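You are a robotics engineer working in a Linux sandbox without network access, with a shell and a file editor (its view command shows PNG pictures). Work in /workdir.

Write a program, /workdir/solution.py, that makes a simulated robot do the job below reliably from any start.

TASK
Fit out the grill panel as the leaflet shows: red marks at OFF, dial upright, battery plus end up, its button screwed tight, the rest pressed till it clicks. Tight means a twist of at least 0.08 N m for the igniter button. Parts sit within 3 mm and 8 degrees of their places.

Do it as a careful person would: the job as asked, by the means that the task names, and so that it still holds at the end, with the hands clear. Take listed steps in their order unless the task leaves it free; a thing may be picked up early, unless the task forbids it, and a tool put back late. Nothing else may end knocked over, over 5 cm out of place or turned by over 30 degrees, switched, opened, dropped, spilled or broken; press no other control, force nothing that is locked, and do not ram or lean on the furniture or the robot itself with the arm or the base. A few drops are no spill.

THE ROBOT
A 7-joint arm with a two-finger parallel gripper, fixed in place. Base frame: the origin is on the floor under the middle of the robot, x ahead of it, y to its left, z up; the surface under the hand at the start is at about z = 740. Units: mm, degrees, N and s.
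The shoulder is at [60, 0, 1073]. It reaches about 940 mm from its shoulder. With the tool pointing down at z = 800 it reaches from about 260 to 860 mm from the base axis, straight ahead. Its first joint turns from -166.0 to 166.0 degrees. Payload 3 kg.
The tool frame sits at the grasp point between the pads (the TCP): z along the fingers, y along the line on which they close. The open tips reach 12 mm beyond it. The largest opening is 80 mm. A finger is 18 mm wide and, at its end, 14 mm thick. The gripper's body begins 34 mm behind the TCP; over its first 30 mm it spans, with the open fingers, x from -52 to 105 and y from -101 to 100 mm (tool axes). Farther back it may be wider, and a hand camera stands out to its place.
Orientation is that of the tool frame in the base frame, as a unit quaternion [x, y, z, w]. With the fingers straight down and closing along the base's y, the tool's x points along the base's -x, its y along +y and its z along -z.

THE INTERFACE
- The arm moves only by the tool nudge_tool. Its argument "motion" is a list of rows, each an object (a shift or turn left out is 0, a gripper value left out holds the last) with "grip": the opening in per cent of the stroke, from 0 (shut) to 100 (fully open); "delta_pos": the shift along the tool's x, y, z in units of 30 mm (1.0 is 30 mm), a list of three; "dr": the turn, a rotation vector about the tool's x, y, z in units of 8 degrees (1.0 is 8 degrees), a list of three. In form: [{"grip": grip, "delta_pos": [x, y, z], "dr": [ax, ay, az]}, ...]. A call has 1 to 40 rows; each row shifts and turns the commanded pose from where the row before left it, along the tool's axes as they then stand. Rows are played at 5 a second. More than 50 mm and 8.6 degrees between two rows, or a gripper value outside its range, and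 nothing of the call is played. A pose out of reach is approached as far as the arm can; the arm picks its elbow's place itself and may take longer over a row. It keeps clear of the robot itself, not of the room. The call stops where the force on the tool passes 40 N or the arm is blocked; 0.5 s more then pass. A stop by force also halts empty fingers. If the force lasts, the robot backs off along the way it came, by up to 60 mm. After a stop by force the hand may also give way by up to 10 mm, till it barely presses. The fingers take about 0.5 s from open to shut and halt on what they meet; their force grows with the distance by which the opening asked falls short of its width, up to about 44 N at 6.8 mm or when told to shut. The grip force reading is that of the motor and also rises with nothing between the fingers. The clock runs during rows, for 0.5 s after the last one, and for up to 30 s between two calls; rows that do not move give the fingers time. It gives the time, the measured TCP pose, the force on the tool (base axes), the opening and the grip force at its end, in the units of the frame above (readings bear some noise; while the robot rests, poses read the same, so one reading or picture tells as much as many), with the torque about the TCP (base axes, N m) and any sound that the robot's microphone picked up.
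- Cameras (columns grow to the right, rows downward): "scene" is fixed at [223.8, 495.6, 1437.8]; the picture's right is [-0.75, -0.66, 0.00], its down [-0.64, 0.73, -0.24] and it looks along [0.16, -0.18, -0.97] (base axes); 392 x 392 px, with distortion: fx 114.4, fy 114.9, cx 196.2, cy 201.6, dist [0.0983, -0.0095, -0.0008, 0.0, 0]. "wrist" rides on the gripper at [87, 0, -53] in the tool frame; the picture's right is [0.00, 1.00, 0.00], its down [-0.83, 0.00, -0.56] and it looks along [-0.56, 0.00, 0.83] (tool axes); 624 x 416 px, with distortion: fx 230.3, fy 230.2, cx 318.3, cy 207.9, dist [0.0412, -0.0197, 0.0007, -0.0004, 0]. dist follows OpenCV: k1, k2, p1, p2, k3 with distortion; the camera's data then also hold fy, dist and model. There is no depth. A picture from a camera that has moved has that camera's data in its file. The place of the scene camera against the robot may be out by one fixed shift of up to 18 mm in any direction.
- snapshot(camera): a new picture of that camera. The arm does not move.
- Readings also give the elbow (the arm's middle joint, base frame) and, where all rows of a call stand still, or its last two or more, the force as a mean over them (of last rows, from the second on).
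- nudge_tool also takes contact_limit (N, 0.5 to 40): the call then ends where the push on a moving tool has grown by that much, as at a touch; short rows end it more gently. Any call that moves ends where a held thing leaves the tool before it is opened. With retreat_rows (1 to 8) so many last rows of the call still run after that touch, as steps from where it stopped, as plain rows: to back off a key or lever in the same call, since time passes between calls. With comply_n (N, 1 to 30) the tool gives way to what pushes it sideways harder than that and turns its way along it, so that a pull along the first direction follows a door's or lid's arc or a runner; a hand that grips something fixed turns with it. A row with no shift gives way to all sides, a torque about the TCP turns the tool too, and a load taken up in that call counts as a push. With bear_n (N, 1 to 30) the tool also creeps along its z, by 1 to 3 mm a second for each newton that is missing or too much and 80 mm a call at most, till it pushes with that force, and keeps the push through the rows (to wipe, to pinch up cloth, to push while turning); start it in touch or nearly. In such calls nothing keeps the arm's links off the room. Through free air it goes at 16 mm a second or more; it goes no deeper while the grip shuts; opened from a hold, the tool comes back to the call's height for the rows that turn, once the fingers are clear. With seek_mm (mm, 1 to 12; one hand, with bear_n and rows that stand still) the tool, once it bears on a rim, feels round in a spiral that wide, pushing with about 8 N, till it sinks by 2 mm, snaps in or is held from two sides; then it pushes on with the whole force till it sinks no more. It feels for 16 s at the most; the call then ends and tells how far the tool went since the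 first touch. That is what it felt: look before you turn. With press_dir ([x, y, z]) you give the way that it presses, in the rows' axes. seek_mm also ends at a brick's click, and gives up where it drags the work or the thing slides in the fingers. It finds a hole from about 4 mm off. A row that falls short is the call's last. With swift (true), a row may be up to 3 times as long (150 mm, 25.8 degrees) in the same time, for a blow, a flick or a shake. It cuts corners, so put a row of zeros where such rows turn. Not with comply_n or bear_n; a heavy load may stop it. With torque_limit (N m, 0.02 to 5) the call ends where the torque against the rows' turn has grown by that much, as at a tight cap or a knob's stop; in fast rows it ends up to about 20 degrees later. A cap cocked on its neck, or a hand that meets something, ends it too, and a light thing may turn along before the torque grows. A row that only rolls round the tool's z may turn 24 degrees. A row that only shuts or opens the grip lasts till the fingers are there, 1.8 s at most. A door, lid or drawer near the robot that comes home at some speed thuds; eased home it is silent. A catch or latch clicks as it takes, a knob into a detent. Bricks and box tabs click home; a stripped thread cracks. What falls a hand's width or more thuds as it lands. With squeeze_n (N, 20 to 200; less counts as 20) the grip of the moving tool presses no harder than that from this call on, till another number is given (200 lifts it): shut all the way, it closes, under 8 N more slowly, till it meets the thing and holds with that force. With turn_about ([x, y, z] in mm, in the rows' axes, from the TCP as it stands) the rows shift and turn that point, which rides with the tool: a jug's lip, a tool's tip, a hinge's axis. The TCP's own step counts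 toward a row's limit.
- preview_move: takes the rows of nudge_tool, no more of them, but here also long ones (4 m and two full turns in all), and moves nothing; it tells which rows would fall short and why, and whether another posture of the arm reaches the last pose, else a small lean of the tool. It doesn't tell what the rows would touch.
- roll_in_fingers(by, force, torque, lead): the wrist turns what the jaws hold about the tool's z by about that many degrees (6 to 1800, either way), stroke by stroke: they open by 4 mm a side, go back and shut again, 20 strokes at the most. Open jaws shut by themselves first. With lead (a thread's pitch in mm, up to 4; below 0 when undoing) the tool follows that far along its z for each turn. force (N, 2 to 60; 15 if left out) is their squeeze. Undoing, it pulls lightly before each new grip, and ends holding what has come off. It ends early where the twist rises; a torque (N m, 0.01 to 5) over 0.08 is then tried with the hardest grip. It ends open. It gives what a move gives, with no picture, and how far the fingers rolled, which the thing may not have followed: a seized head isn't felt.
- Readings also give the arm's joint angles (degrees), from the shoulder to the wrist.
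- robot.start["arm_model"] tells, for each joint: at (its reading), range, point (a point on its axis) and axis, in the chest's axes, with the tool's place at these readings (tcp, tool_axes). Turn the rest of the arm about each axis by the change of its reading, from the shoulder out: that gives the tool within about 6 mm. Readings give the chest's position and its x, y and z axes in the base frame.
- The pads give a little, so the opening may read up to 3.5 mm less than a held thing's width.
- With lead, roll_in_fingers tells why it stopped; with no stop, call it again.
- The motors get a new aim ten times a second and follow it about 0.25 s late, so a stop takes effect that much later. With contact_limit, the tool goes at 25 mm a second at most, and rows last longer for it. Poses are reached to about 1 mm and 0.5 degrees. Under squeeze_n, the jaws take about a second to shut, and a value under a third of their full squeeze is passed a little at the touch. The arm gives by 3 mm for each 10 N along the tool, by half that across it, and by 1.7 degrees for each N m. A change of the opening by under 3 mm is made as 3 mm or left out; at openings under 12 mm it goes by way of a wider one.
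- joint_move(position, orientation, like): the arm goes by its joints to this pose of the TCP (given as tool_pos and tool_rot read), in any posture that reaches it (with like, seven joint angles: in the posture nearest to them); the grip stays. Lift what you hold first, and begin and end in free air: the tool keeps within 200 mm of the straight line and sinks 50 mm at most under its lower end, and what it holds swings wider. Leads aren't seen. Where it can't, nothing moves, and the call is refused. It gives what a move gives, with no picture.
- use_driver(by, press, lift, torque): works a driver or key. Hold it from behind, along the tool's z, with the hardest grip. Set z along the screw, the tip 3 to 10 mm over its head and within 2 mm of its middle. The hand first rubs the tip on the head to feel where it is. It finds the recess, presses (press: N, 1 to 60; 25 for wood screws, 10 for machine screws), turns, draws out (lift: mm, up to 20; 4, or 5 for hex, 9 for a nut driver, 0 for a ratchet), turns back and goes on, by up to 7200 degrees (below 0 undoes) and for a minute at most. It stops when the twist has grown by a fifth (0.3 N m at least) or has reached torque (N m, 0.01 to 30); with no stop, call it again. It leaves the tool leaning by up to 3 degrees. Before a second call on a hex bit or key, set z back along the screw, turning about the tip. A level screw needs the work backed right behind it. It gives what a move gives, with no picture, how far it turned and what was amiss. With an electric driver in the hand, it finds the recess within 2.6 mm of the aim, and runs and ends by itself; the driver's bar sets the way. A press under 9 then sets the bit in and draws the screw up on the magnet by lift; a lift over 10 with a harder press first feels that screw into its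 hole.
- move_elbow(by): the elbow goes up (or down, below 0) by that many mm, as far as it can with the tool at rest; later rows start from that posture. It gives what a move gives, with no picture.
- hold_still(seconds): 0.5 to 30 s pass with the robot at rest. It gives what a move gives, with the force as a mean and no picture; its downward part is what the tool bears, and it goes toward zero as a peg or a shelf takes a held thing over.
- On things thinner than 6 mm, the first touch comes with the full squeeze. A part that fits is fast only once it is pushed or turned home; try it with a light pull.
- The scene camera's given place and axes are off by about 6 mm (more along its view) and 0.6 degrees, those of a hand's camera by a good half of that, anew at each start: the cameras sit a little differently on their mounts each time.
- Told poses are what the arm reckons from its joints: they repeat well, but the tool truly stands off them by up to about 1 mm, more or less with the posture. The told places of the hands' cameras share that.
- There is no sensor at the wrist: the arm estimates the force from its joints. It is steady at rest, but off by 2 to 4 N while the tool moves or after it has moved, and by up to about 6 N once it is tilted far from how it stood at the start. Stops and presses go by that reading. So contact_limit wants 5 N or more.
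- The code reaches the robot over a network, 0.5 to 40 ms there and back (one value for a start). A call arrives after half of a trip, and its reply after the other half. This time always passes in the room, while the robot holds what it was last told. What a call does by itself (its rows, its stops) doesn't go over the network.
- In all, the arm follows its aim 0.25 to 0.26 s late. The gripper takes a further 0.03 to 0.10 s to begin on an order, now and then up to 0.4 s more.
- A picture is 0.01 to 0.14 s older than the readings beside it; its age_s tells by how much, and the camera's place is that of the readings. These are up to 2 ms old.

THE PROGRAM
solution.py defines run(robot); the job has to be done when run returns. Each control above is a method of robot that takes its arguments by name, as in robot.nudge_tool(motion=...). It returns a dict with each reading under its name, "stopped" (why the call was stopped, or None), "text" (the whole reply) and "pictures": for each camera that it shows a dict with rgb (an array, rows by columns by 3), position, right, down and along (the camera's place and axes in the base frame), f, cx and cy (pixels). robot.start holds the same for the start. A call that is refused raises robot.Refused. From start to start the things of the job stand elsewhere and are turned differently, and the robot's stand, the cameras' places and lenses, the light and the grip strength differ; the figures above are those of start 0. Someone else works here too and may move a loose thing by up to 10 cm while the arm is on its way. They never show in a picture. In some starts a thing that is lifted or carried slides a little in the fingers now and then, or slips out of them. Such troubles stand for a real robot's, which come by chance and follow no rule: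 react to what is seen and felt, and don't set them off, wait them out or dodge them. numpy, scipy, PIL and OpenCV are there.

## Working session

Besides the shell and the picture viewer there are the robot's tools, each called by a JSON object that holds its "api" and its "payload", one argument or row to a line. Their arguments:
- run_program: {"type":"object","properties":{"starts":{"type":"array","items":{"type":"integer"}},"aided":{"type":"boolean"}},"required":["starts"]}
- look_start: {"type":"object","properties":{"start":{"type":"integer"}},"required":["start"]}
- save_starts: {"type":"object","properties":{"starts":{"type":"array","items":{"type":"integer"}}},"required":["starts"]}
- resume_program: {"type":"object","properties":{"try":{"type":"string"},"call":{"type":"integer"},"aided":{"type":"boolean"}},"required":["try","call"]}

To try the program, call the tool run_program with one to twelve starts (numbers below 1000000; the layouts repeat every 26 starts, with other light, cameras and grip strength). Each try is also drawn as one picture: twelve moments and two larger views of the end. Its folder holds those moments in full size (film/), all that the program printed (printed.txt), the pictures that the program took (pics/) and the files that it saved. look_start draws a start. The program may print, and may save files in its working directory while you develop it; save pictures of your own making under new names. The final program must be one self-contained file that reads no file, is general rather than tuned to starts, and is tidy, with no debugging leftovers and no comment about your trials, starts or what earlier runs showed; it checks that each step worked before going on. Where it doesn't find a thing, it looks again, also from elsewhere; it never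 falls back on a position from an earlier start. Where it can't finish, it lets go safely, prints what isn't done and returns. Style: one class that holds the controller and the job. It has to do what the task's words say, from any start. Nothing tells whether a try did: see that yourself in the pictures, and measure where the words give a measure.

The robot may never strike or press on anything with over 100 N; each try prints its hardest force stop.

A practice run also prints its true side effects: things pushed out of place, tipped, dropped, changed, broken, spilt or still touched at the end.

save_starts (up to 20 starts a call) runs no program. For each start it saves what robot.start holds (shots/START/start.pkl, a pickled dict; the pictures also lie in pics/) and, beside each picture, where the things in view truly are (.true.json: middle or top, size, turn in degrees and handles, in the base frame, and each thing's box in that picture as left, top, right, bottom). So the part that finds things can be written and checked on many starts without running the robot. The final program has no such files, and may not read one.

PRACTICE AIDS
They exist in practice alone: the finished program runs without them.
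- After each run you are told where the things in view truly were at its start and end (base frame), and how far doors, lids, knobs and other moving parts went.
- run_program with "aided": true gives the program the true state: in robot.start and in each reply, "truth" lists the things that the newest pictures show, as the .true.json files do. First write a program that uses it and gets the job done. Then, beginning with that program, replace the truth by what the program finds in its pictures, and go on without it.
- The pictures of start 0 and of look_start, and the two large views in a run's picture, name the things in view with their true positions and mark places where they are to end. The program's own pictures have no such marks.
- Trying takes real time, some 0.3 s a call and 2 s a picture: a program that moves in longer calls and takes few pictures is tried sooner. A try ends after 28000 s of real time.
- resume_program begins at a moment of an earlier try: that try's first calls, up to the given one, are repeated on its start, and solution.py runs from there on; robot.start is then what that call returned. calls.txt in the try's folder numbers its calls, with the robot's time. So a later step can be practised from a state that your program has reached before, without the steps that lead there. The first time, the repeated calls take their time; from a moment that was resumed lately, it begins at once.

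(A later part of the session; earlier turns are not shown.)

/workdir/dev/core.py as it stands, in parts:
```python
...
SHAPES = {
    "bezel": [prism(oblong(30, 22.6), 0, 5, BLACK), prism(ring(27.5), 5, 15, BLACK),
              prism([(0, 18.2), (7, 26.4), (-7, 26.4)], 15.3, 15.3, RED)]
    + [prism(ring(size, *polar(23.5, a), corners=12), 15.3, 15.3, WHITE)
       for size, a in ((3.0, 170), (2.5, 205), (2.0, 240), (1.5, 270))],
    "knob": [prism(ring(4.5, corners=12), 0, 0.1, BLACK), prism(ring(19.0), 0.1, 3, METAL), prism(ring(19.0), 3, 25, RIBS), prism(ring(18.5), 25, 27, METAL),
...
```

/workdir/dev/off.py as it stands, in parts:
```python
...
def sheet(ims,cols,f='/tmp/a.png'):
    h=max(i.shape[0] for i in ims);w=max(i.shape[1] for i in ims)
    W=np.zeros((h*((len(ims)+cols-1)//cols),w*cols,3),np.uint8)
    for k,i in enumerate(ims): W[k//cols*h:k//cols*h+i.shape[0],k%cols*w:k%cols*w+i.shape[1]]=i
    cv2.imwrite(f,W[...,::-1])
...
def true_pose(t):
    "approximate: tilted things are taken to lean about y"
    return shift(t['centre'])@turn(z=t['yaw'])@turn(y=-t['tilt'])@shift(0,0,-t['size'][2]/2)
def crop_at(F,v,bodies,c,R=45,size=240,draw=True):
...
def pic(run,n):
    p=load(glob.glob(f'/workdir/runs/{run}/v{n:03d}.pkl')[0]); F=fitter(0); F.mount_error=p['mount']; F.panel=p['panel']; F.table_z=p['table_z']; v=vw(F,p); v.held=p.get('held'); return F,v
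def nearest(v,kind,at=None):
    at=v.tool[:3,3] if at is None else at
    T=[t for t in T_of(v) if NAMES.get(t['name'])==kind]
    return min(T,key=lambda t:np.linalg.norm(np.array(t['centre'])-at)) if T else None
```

View /tmp/a.png

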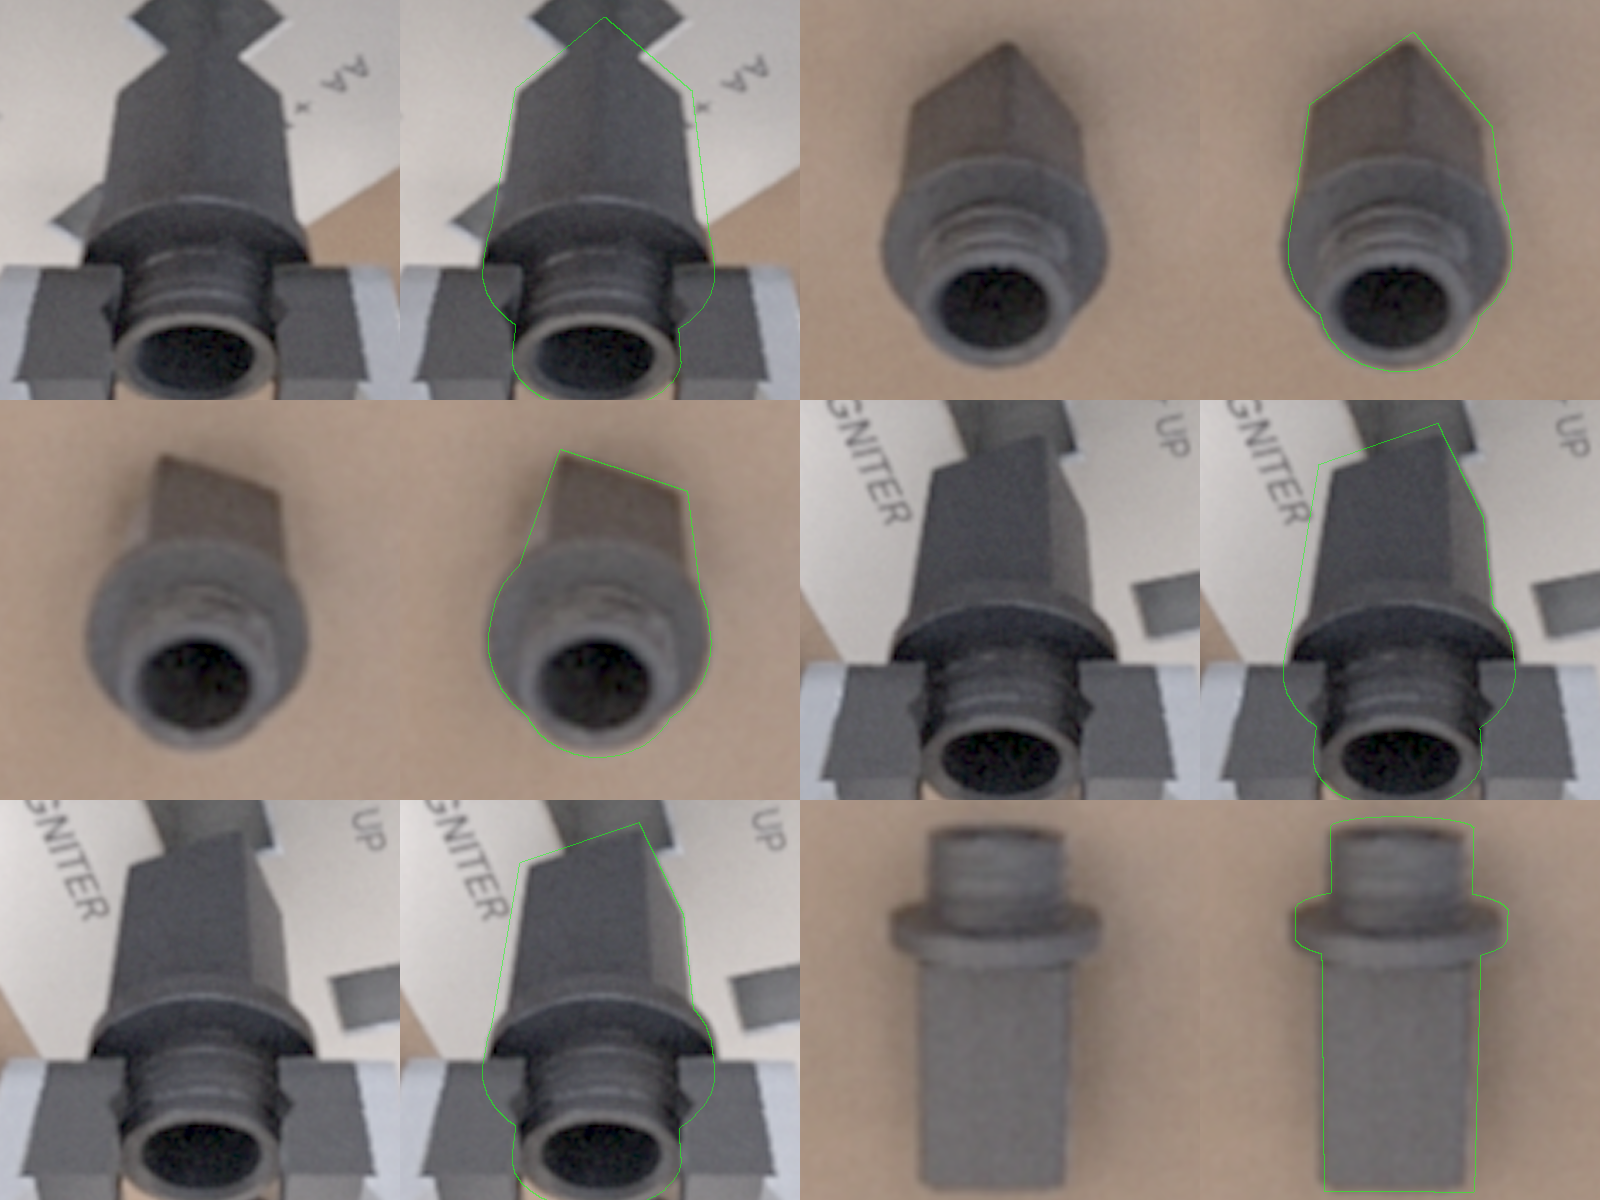

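```bash
cd /workdir && for s in 70 53; do echo "#### $s"; awk '/found thermometer/{p=1} p' runs/030_start$s/log.txt | grep -v "panel \[\|bear4\|bear6" | sed 's/stopped in row 6: //; s/\([0-9]\.[0-9]\)[0-9]\{5,\}/\1/g' | cut -c1-150 | head -36 | tail -28; done; grep seek_mm runs/030_start53/calls.log | sed 's/.*| stopped/stopped/; s/| time.*//' | sed 's/[0-9.]\+/N/g' | cut -c1-400 | sort | uniq -c | sort -rn | head -8
```

```text
#### 70
  plan c=0.5 lean 9->9 open 72.1/72.1 to 54 (2s)
  picked w=49.0 [err [-0.4 -0.   0.7] yaw 20.2 tilt 54]
  lowered False off [ 0.3 -0.7  0.4] F=[2.8, 0.3, 2.1]
  found thermometer tilt 54 r=512 pic50 [err [-0.3  0.1  0.8] yaw -0.4 tilt 54]
  plan c=1.5 lean 36->19 open 72.0/72.0 to seat (1s)
  picked w=48.7 [err [-0.5  0.3  0.4] yaw -0.9 tilt 54]
  held pic52 tight 0.67 [-0.2 -0.3  0. ] [ 0.   0.2 -0. ] loose 0.80 [-2.5 -0.3  1.1] [-0.6  1.  -0.6] [err [-0.2  0.1 -0.2] yaw 0.8 tilt 1]
  lowered False off [ 0.4 -0.3 11.7] F=[-0.4, 1.6, -1.9]
    bear12 moved [-1.8  0.7 -0.5] Fz=-2.2 it sank and bears again, or is h
  into False h=11.2
  held pic53 tight 0.81 [-0.4  0.3  0.1] [ 0.1  0.  -0.2] loose 0.80 [-1.7  0.3  0.8] [-0.1  0.2 -0.3] [err [-0.3 -0.  -0.1] yaw -0.3 tilt 2]
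  lowered False off [-0.5  0.4 17.2] F=[-1.7, 1.6, -4.5]
    bear12 moved [ 0.7  0.  -5.3] Fz=-1.2 it sank and bears again, or is h
    bear12 moved [-1.  -1.2 -1.1] Fz=1.0 it sank and bears again, or is h
  into False h=10.8
  held pic54 tight 0.53 [-0.3 -0.2  0.1] [0.1 0.2 0.9] loose 0.78 [-2.7 -0.2  0.9] [-0.8  1.3  0.5] [err [-1.   1.3 -0.4] yaw 0.1 tilt 2]
  lowered False off [ 0.4  0.  12.5] F=[1.4, 1.4, -2.3]
    bear12 moved [-0.7 -1.8 -1.8] Fz=-1.1 it sank and bears again, or is h
    bear12 moved [ 0.3  1.3 -0.3] Fz=-0.7 it sank and bears again, or is h
  into False h=10.4
  held pic55 tight 0.25 [ 0. -0. -0.] [0.1 0.1 2.2] loose 0.78 [-2.8 -0.1  0.3] [-2.4  3.5  0.3] [err [-1.5  1.5 -0.4] yaw -0.5 tilt 4]
  lowered False off [-0.9  1.1 17.4] F=[1.6, 2.3, -0.2]
    bear12 moved [ 1.7  1.4 -6.1] Fz=-0.5 it sank and bears again, or is h
    bear12 moved [-1.5 -0.9 -0.7] Fz=-0.1 it sank and bears again, or is h
  into False h=10.6
  !! the thermometer did not go into its place (pic55 call 305)
  lowered False off [ 0.6  0.2 -1.9] F=[0.4, 1.6, 1.1]
  found thermometer tilt 54 r=512 pic57 [err [-0.1  0.1  1. ] yaw 0.9 tilt 54]
#### 53
  held pic74 tight 0.52 [-0.2 -0.2 -0. ] [0.  0.1 2.2] loose 0.84 [ 2.9 -0.5 -1.3] [-0.9  3.1  2.5] [err [ 0.1 -0.9  0.2] yaw -0.0 tilt 5]
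  lowered False off [-0.  -0.4 17.4] F=[1.1, 1.2, -6.4]
    bear12 moved [ 0.8  1.  -6. ] Fz=-1.9 it sank and bears again, or is h
    bear12 moved [-1.3 -1.3 -1.3] Fz=-1.2 it sank and bears again, or is h
  into False h=10.1
  held pic75 tight 0.67 [-0.4  0.7 -0. ] [ 0.3 -0.1  0.8] loose 0.82 [-0.3  0.5 -0.5] [ 0.2 -0.5  1.1] [err [-0.2 -0.3 -0.1] yaw -0.5 tilt 0]
  lowered False off [-0.2  0.  12.3] F=[-0.6, 0.9, -2.7]
    bear12 moved [-1.2 -1.5 -1.9] Fz=-1.4 it sank and bears again, or is h
    bear12 moved [-1.1 -1.9 -1.8] Fz=-0.2 it sank and bears again, or is h
  into False h=8.8
  held pic76 tight 0.73 [-0.1  0.  -0. ] [0.1 0.1 1.6] loose 0.82 [ 1.2 -0.1 -0.6] [-0.2  0.9  1.5] [err [ 0.3 -1.1 -0.5] yaw 0.3 tilt 5]
  lowered False off [ 0.1 -0.8 12.1] F=[-0.7, 0.8, -2.7]
    bear12 moved [-1.6 -0.7 -1.9] Fz=-0.3 it sank and bears again, or is h
    bear12 moved [-1.2 -0.9 -1.1] Fz=-0.9 it sank and bears again, or is h
  into False h=9.3
  !! the thermometer did not go into its place (pic76 call 334)
  lowered False off [ 0.5 -0.5 -0.3] F=[0.0, 1.0, -0.1]
  found thermometer tilt 54 r=567 pic78 [err [-0.1 -0.8  1.3] yaw 1.0 tilt 54]
  plan c=2.4 lean 36->18 open 72.0/72.0 to seat (1s)
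  picked w=48.6 [err [ 0.3 -1.   1.1] yaw 0.4 tilt 54]
  held pic80 tight 0.11 [ 0.1  0.1 -0. ] [-0.   0.   7.6] loose 0.85 [-6.  -0.   6.6] [ 1.9 -3.9 -1.9] [err [ 0.1 -0.9 -0.3] yaw 0.1 tilt 5]
  lowered False off [ 0.1 -0.6 12.7] F=[-0.8, 1.7, -1.8]
    bear12 moved [-1.3 -2.1 -2.1] Fz=-1.4 it sank and bears again, or is h
    bear12 moved [-0.9 -2.2 -1.6] Fz=0.7 it sank and bears again, or is h
  into False h=9.1
  held pic81 tight 0.73 [ 0.   0.1 -0. ] [0.1 0.1 0.2] loose 0.82 [ 1.1 -0.  -0.7] [-0.4  1.   0. ] [err [ 0.5 -1.1 -0.7] yaw 0.1 tilt 6]
  lowered False off [ 0.2 -0.7 11.8] F=[0.8, 1.0, -2.7]
    bear12 moved [-0.5 -2.5 -1.7] Fz=-0.5 it sank and bears again, or is h
     35 stopped in row N: it sank and bears again, or is held from two sides; the commanded pose is now the measured one
      2 N nudge_tool {'motion': N, 'bear_n': N, 'seek_mm': N} time: N | tool_pos: [N, -N, N] | tool_rot: [-N, N, N, N] | force: [-N, -N, N] | mean force: [-N, N, N] | ft_torque: [-N, N, -N] | grip_width: N | grip_force: N | joint angles: [-N, N, N, N, N, N, -N] | elbow: [N, -N, N] | joints allow a turn about the tool's z of: [N, -N] | the tool went since the first touch: [-N, N, N] | chest position: [-N, 
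      1 stopped in row N: the force on the tool passed its limit at N N (the readings are from after the stop); the commanded pose is now the measured one
      1 N nudge_tool {'motion': N, 'bear_n': N, 'seek_mm': N} time: N | tool_pos: [N, N, N] | tool_rot: [N, N, -N, N] | force: [N, N, N] | mean force: [-N, N, N] | ft_torque: [N, -N, N] | grip_width: N | grip_force: N | joint angles: [N, N, -N, N, -N, N, N] | elbow: [N, N, N] | joints allow a turn about the tool's z of: [N, -N] | the tool went since the first touch: [-N, N, -N] | chest position: [-N, N, N
      1 N nudge_tool {'motion': N, 'bear_n': N, 'seek_mm': N} time: N | tool_pos: [N, N, N] | tool_rot: [N, N, -N, N] | force: [N, N, N] | mean force: [-N, N, N] | ft_torque: [N, -N, -N] | grip_width: N | grip_force: N | joint angles: [N, N, -N, N, -N, N, N] | elbow: [N, N, N] | joints allow a turn about the tool's z of: [N, -N] | the tool went since the first touch: [N, -N, -N] | chest position: [-N, N, 
      1 N nudge_tool {'motion': N, 'bear_n': N, 'seek_mm': N} time: N | tool_pos: [N, N, N] | tool_rot: [N, N, -N, N] | force: [N, N, N] | mean force: [-N, N, N] | ft_torque: [-N, -N, -N] | grip_width: N | grip_force: N | joint angles: [N, N, -N, N, -N, N, N] | elbow: [N, N, N] | joints allow a turn about the tool's z of: [N, -N] | the tool went since the first touch: [N, N, -N] | chest position: [-N, N, 
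      1 N nudge_tool {'motion': N, 'bear_n': N, 'seek_mm': N} time: N | tool_pos: [N, N, N] | tool_rot: [N, N, -N, N] | force: [N, -N, N] | mean force: [-N, N, N] | ft_torque: [-N, -N, N] | grip_width: N | grip_force: N | joint angles: [N, N, -N, N, -N, N, N] | elbow: [N, N, N] | joints allow a turn about the tool's z of: [N, -N] | the tool went since the first touch: [-N, -N, -N] | chest position: [-N, -
      1 N nudge_tool {'motion': N, 'bear_n': N, 'seek_mm': N} time: N | tool_pos: [N, N, N] | tool_rot: [N, N, -N, N] | force: [-N, N, N] | mean force: [-N, N, N] | ft_torque: [-N, -N, N] | grip_width: N | grip_force: N | joint angles: [N, N, -N, N, -N, N, N] | elbow: [N, N, N] | joints allow a turn about the tool's z of: [N, -N] | the tool went since the first touch: [-N, N, -N] | chest position: [-N, N,
```

```bash
cd /workdir && grep -A22 "found thermometer" runs/027_start46/printed.txt | cut -c1-150 | sed -n 6,20p; grep -h -A9 "^hover" runs/019*/printed.txt | cut -c1-120 | head -10; cat > /tmp/h.py <<'E'
exec(open('/workdir/dev/off.py').read())
ims=[]
for run,n in [('030_start53',77),('030_start53',78),('030_start53',79),('030_start73',55),('030_start73',56),('030_start73',57),('030_start73',49),('030_start73',50)]:
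    F,v=pic(run,n); t=nearest(v,'thermometer')
    ims.append(crop_at(F,v,[],np.array(t['centre']),32,400,False))
sheet(ims,4)
E
python3 /tmp/h.py
```

```text
  lowered False off [-0.8  0.5 11.7] F=[1.0, -1.8, 0.4]
    bear15 moved [ 1.9 -0.4 -1.8] Fz=14.2 
    bear23 moved [ 0.  -0.1 -2.4] Fz=22.8 
    bear30 moved [ 0.1 -0.3 -0.4] Fz=30.2 
    bear6 moved [-0.1  0.   0. ] Fz=5.1 
  check pic68 0.21 [-0.  -0.1  2.1] [ 0.2 -0.1 -3.1] seat[err [ 0.2 -0.1 -9.3] yaw 0.0 tilt 0]
  lowered False off [0.3 0.2 8.6] F=[0.3, -0.2, 1.7]
    bear15 moved [ 0.1 -0.3 -2.3] Fz=14.3 
      << heard: snap >> t=632.6
    bear23 moved [-0.3  0.3 -6.8] Fz=23.6 
    bear30 moved [-0.1  0.   0. ] Fz=31.4 
    bear6 moved [-0.1  0.   0. ] Fz=6.4 
  tips: top high by -0.5
=== thermometer done t=637 call=331
  found housing tilt 83 r=474 pic70 [err [ 0.4 -0.8 -0.3] yaw -2.2 tilt 83]
hover off [ 0.38 -0.42 44.45] [-0.36 -0.35  0.22] F [ 1.  -0.5  0.6] T [ 0.04  0.12 -0.21] w 48.5 
CHECKPOINT hover_thermometer call 46 t 95.6
touch off [ 0.3   0.15 20.05] [0.07 0.09 0.21] F [ 2.7  2.  -2.4] T [0.04 0.08 0.09] w 48.5 stopped in row 11: touch; 
bear5 off [-0.07  0.   17.65] [ 0.13 -0.06  0.21] F [ 0.6 -2.   4.2] T [-0.05 -0.11  0.  ] w 48.5 
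bear10 off [ 0.23  0.1  14.35] [ 0.13 -0.06  0.21] F [-0.9 -2.6  7.3] T [ 0.   -0.19  0.05] w 48.5 
bear15 off [-0.02  0.33 13.25] [ 0.28 -0.    0.21] F [-0.7 -1.  13.6] T [-0.21 -0.02  0.02] w 48.5 
bear20 off [0.22 0.16 5.55] [ 0.09 -0.17  0.21] F [-2.2 -1.7 16.8] T [-0.38  0.18  0.11] w 48.5 
      << heard: snap >> t=108.9
bear25 off [-0.17  0.25  1.16] [0.43 0.06 0.21] F [-5.  -2.6 24.3] T [-0.26  0.   -0.03] w 48.5 
bear30 off [-0.22  0.13 -1.55] [ 0.28 -0.    0.11] F [-6.3 -3.1 29.3] T [-0.33  0.08 -0.08] w 48.5 
```

View /tmp/a.png

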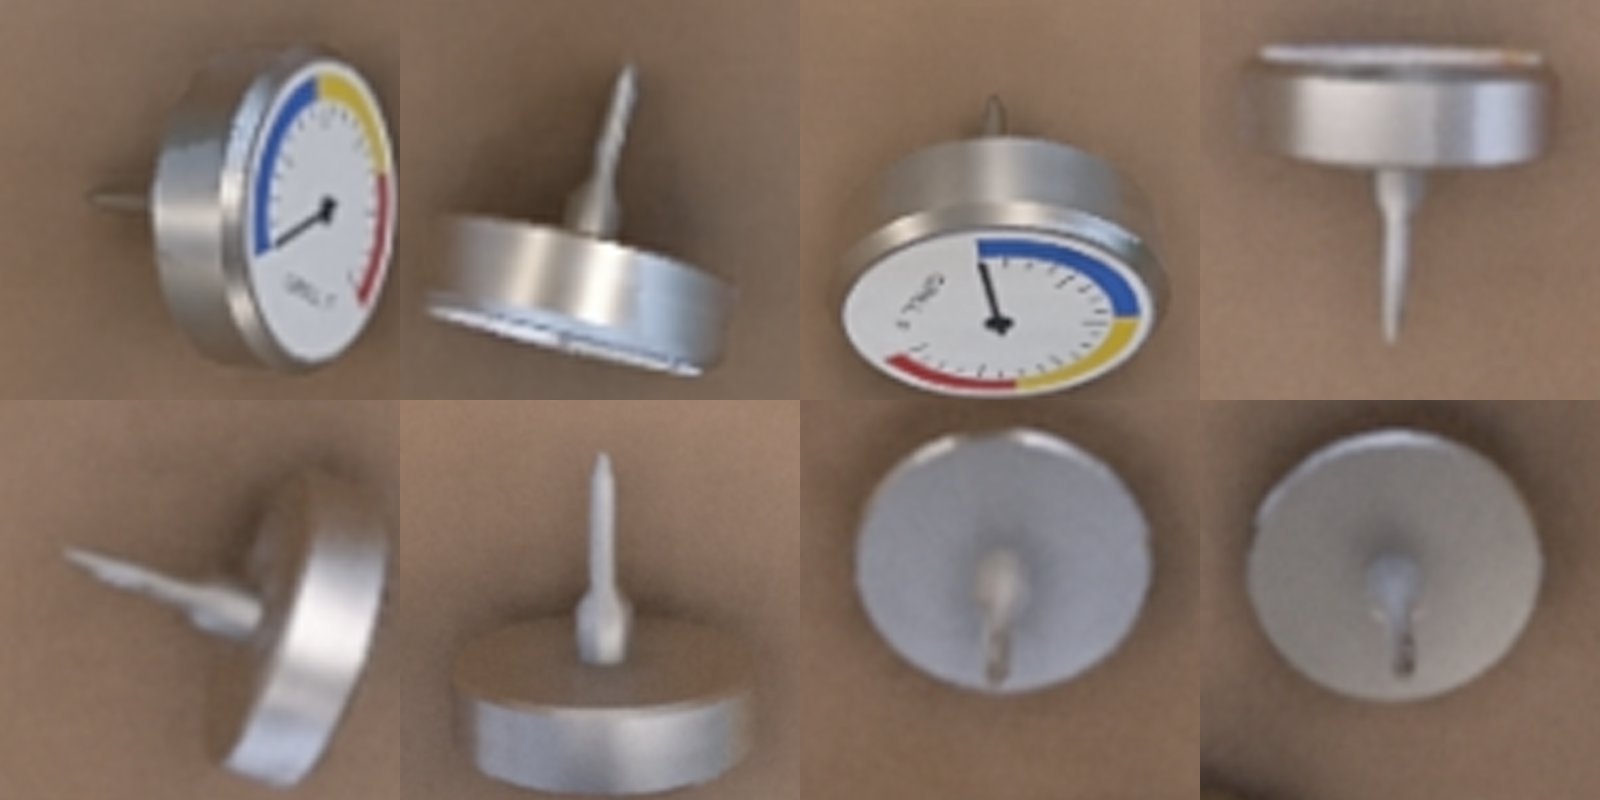

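```bash
cd /workdir && for s in 73 70 53; do echo "#### $s"; awk '/=== housing done/{p=1} p' runs/030_start$s/log.txt | grep -v "panel \[" | sed 's/stopped in row 6: //; s/\([0-9]\.[0-9]\)[0-9]\{5,\}/\1/g' | cut -c1-160 | grep -v "plan c\|found\|picked" | head -16;  grep roll_in runs/030_start$s/calls.log | sed "s/'force.*time/t/; s/tool_rot.*| force/F/; s/grip_force.*fingers rolled/rolled/; s/| chest.*1.0\]\]//" | cut -c1-260 | head -5; done
```

```text
#### 73
=== housing done t=1223 call=614
  held pic99 tight 0.57 [ 0.  -0.8  0. ] [ 0.3 -0.   0.7] loose 0.70 [-0.7 -0.7  1.3] [ 0.3  0.4 -7.5] [err [ 0.3 -0.3  1.6] yaw 0.3 tilt 1]
  lowered True off [ 0.1 -0.2  0.5] F=[-0.3, 0.9, -2.2]
  into True h=0.5
  check pic100 0.93 [-0.   0.   0.7] [-0.  -0.1  3.8] seat[err [0.7 0.4 0.5] yaw -0.1 tilt 0]
=== battery done t=1276 call=641
  held pic104 tight 0.25 [-0.1  0.2 -0. ] [-0.  -0.   0.4] loose 0.65 [-4.3  0.   2.9] [-1.1  0.7  0.5] [err [ 3.7  0.6 -3.2] yaw 0.4 tilt 0]
  lowered False off [0.1 0.5 1.9] F=[-0.2, -0.5, -0.9]
  into True h=2.0
  !! the button does not come tight (pic104 call 665)
survey red rocker81 blue rocker81 block button180
  lowered False off [-0.3 -0.2 -0.3] F=[0.8, 0.1, -0.1]
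  lowered False off [ 0.7  0.3 -0.7] F=[0.2, -0.2, -0.2]
  lowered False off [0.3 0.2 0.9] F=[0.3, 0.3, -1.5]
  held pic127 tight 0.44 [0.2 0.2 0. ] [ -0.    0.  -10.9] loose 0.67 [-4.6  0.1  2.6] [-1.  -0.5  1.1] [err [ 2.5  0.4 -0.8] yaw -0.1 tilt 0]
  lowered False off [ 1.3  0.2 -0.3] F=[-0.7, -1.0, -1.0]
664 roll_in_fingers {'by': 1440, t: 1330.7 | tool_pos: [586.7, 310.1, 828.6] | F: [0.9, 0.7, -2.3] | mean force: [0.99, 0.68, -2.28] | ft_torque: [-0.12, 0.11, -0.06] | grip_width: 0.0 | rolled: 120.0 | strokes: 2 | stopped: the grip shut on nothing
665 roll_in_fingers {'by': 1440, t: 1332.7 | tool_pos: [586.7, 310.1, 828.6] | F: [1.0, 0.7, -2.2] | mean force: [0.98, 0.7, -2.26] | ft_torque: [-0.1, 0.09, -0.06] | grip_width: 0.0 | rolled: 0.0 | strokes: 0 | stopped: the jaws are shut, and hold nothing
783 roll_in_fingers {'by': 1440, t: 1613.6 | tool_pos: [590.2, 312.8, 821.8] | F: [-0.3, -0.1, -1.2] | mean force: [-0.37, -0.06, -1.12] | ft_torque: [-0.07, 0.03, -0.09] | grip_width: 43.0 | rolled: 1085.0 | strokes: 9 | stopped: the twist at the wrist rose t
789 roll_in_fingers {'by': 90, t: 1633.6 | tool_pos: [590.1, 313.0, 819.6] | F: [1.1, -0.5, -0.3] | mean force: [1.05, -0.48, -0.29] | ft_torque: [-0.22, 0.14, -0.16] | grip_width: 42.1 | rolled: 2.0 | strokes: 2 | stopped: the twist at the wrist rose to the t
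#### 70
=== housing done t=1704 call=787
  held pic111 tight 0.66 [-0.2  0.1 -0. ] [-0. -0. 10.] loose 0.74 [-1.2  0.2  0.3] [-0.  -0.3 -0.8] [err [ 0.2 -0.4  0.2] yaw -0.3 tilt 1]
  lowered True off [-0.4  0.1  0.2] F=[0.9, 0.0, 2.5]
  into True h=0.2
  check pic112 0.80 [ 0. -0.  0.] [ 0.   0.1 -0.3] seat[err [ 0.2 -1.1  0.1] yaw -0.1 tilt 0]
=== battery done t=1743 call=811
  held pic116 tight 0.33 [ 0.1 -0.1  0. ] [ 0.  -0.  -1.9] loose 0.69 [-4.   0.   3.6] [-1.1  0.6 -0.2] [err [-0.2  3.2 -3.4] yaw -0.5 tilt 0]
  lowered False off [ 0.3 -0.1  2.5] F=[1.5, 2.2, 0.3]
  into True h=2.4
  !! the button does not come tight (pic116 call 833)
survey blue rocker81 red rocker81 thermometer54 block button90
  lowered False off [ 0.1  0.3 -0.6] F=[0.9, 1.8, 0.8]
  lowered False off [-0.1  0.4  1. ] F=[-0.9, 0.9, -0.9]
  held pic136 tight 0.41 [-0.1 -0.2 -0. ] [-0.   0.1  1.9] loose 0.71 [-4.4 -0.4  3.3] [-1.  -0.   0.3] [err [ 0.2  3.2 -3.3] yaw -0.1 tilt 0]
  lowered False off [ 0.4 -0.7  2. ] F=[1.3, 1.2, -0.4]
  into True h=2.0
832 roll_in_fingers {'by': 1440, t: 1794.1 | tool_pos: [603.4, -93.8, 828.0] | F: [1.2, 2.4, -0.8] | mean force: [1.28, 2.29, 0.03] | ft_torque: [-0.29, 0.28, 0.0] | grip_width: 0.3 | rolled: 240.0 | strokes: 2 | stopped: the grip shut on nothing
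833 roll_in_fingers {'by': 1440, t: 1796.1 | tool_pos: [603.4, -93.8, 828.0] | F: [1.2, 2.3, -0.7] | mean force: [1.25, 2.34, -0.72] | ft_torque: [-0.28, 0.28, 0.0] | grip_width: 0.3 | rolled: 0.0 | strokes: 0 | stopped: the jaws are shut, and hold nothing
925 roll_in_fingers {'by': 1440, t: 1976.5 | tool_pos: [602.6, -94.1, 828.0] | F: [2.3, -0.9, -0.1] | mean force: [2.26, -0.93, -0.1] | ft_torque: [0.24, 0.22, 0.04] | grip_width: 0.0 | rolled: 240.0 | strokes: 2 | stopped: the grip shut on nothing
926 roll_in_fingers {'by': 1440, t: 1978.6 | tool_pos: [602.6, -94.1, 828.0] | F: [2.3, -0.9, -0.1] | mean force: [2.27, -0.91, -0.13] | ft_torque: [0.24, 0.21, 0.05] | grip_width: 0.0 | rolled: 0.0 | strokes: 0 | stopped: the jaws are shut, and hold nothing
997 roll_in_fingers {'by': 1440, t: 2131.1 | tool_pos: [601.4, -93.5, 828.1] | F: [1.7, 1.6, -1.4] | mean force: [1.62, 1.59, -1.43] | ft_torque: [-0.15, 0.27, 0.02] | grip_width: 0.0 | rolled: 220.0 | strokes: 2 | stopped: the grip shut on nothing
#### 53
=== housing done t=1778 call=864
  held pic154 tight 0.69 [-0.2  0.3 -0. ] [ 0.1 -0.  -0.5] loose 0.73 [-1.   0.2 -0.1] [-0.1 -0.8 -2.4] [err [0.8 0.6 0. ] yaw 0.2 tilt 0]
  lowered True off [ 0.1 -0.3 -0.2] F=[0.3, 1.1, -1.4]
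  into True h=-0.2
  check pic155 0.78 [ 0. -0.  1.] [ 0.   0.1 -1.3] seat[err [0.5 0.2 0.2] yaw 0.0 tilt 0]
=== battery done t=1818 call=890
  held pic159 tight 0.32 [0.1 0.1 0. ] [  0.    0.  -15.3] loose 0.83 [-5.1 -0.2  2.9] [-0.2  0.7 -0.7] [err [ 0.6 -3.8 -3.7] yaw 0.1 tilt 0]
  lowered False off [ 0.7 -0.3  2.6] F=[0.2, 0.6, -0.1]
  into True h=2.6
  !! the button does not come tight (pic159 call 914)
survey blue rocker81 knob block housing83 red rocker81
survey blue rocker81 knob block red rocker81 housing83
  lowered False off [-0.1 -0.2 -0.6] F=[-0.6, 0.5, -0.9]
  lowered False off [-0.4 -0.3  0.2] F=[0.1, 0.2, -1.2]
  held pic192 tight 0.40 [-0.3  0.1 -0. ] [ 0. -0. -0.] loose 0.79 [-2.9  0.2  0. ] [ 0.  -2.5  0. ] [err [-0.3 -1.8 -1.5] yaw -0.1 tilt 0]
  lowered False off [ 0.3 -1.  16.1] F=[0.0, 0.4, -1.3]
913 roll_in_fingers {'by': 1440, t: 1879.7 | tool_pos: [565.2, -193.5, 836.1] | F: [0.8, 0.6, -2.2] | mean force: [0.68, 0.5, -2.08] | ft_torque: [-0.08, 0.02, 0.08] | grip_width: 0.0 | rolled: 117.0 | strokes: 2 | stopped: the grip shut on nothing
914 roll_in_fingers {'by': 1440, t: 1881.8 | tool_pos: [565.2, -193.5, 836.1] | F: [0.7, 0.6, -2.0] | mean force: [0.64, 0.54, -2.09] | ft_torque: [-0.07, 0.0, 0.09] | grip_width: 0.0 | rolled: 0.0 | strokes: 0 | stopped: the jaws are shut, and hold nothing
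```

```bash
cd /workdir && cat > /tmp/h.py <<'E'
exec(open('/workdir/dev/off.py').read())
ims=[]
for run,n in [('030_start73',104),('030_start70',116),('030_start53',158),('030_start73',125)]:
    F,v=pic(run,n); t=nearest(v,'button'); pose=true_pose(t)
    ims.append(crop_at(F,v,[],np.array(t['centre']),22,400,False)); ims.append(crop_at(F,v,[(SHAPES['button'],pose)],np.array(t['centre']),22,400))
for run,n in [('030_start70',132),('030_start70',133),('030_start73',121),('030_start73',118)]:
    F,v=pic(run,n); t=nearest(v,'button'); ims.append(crop_at(F,v,[],np.array(t['centre']),22,400,False))
ims=[(255*(i/255)**0.8).astype(np.uint8) for i in ims]
sheet(ims,4)
E
python3 /tmp/h.py
```

```text
(no output)
```

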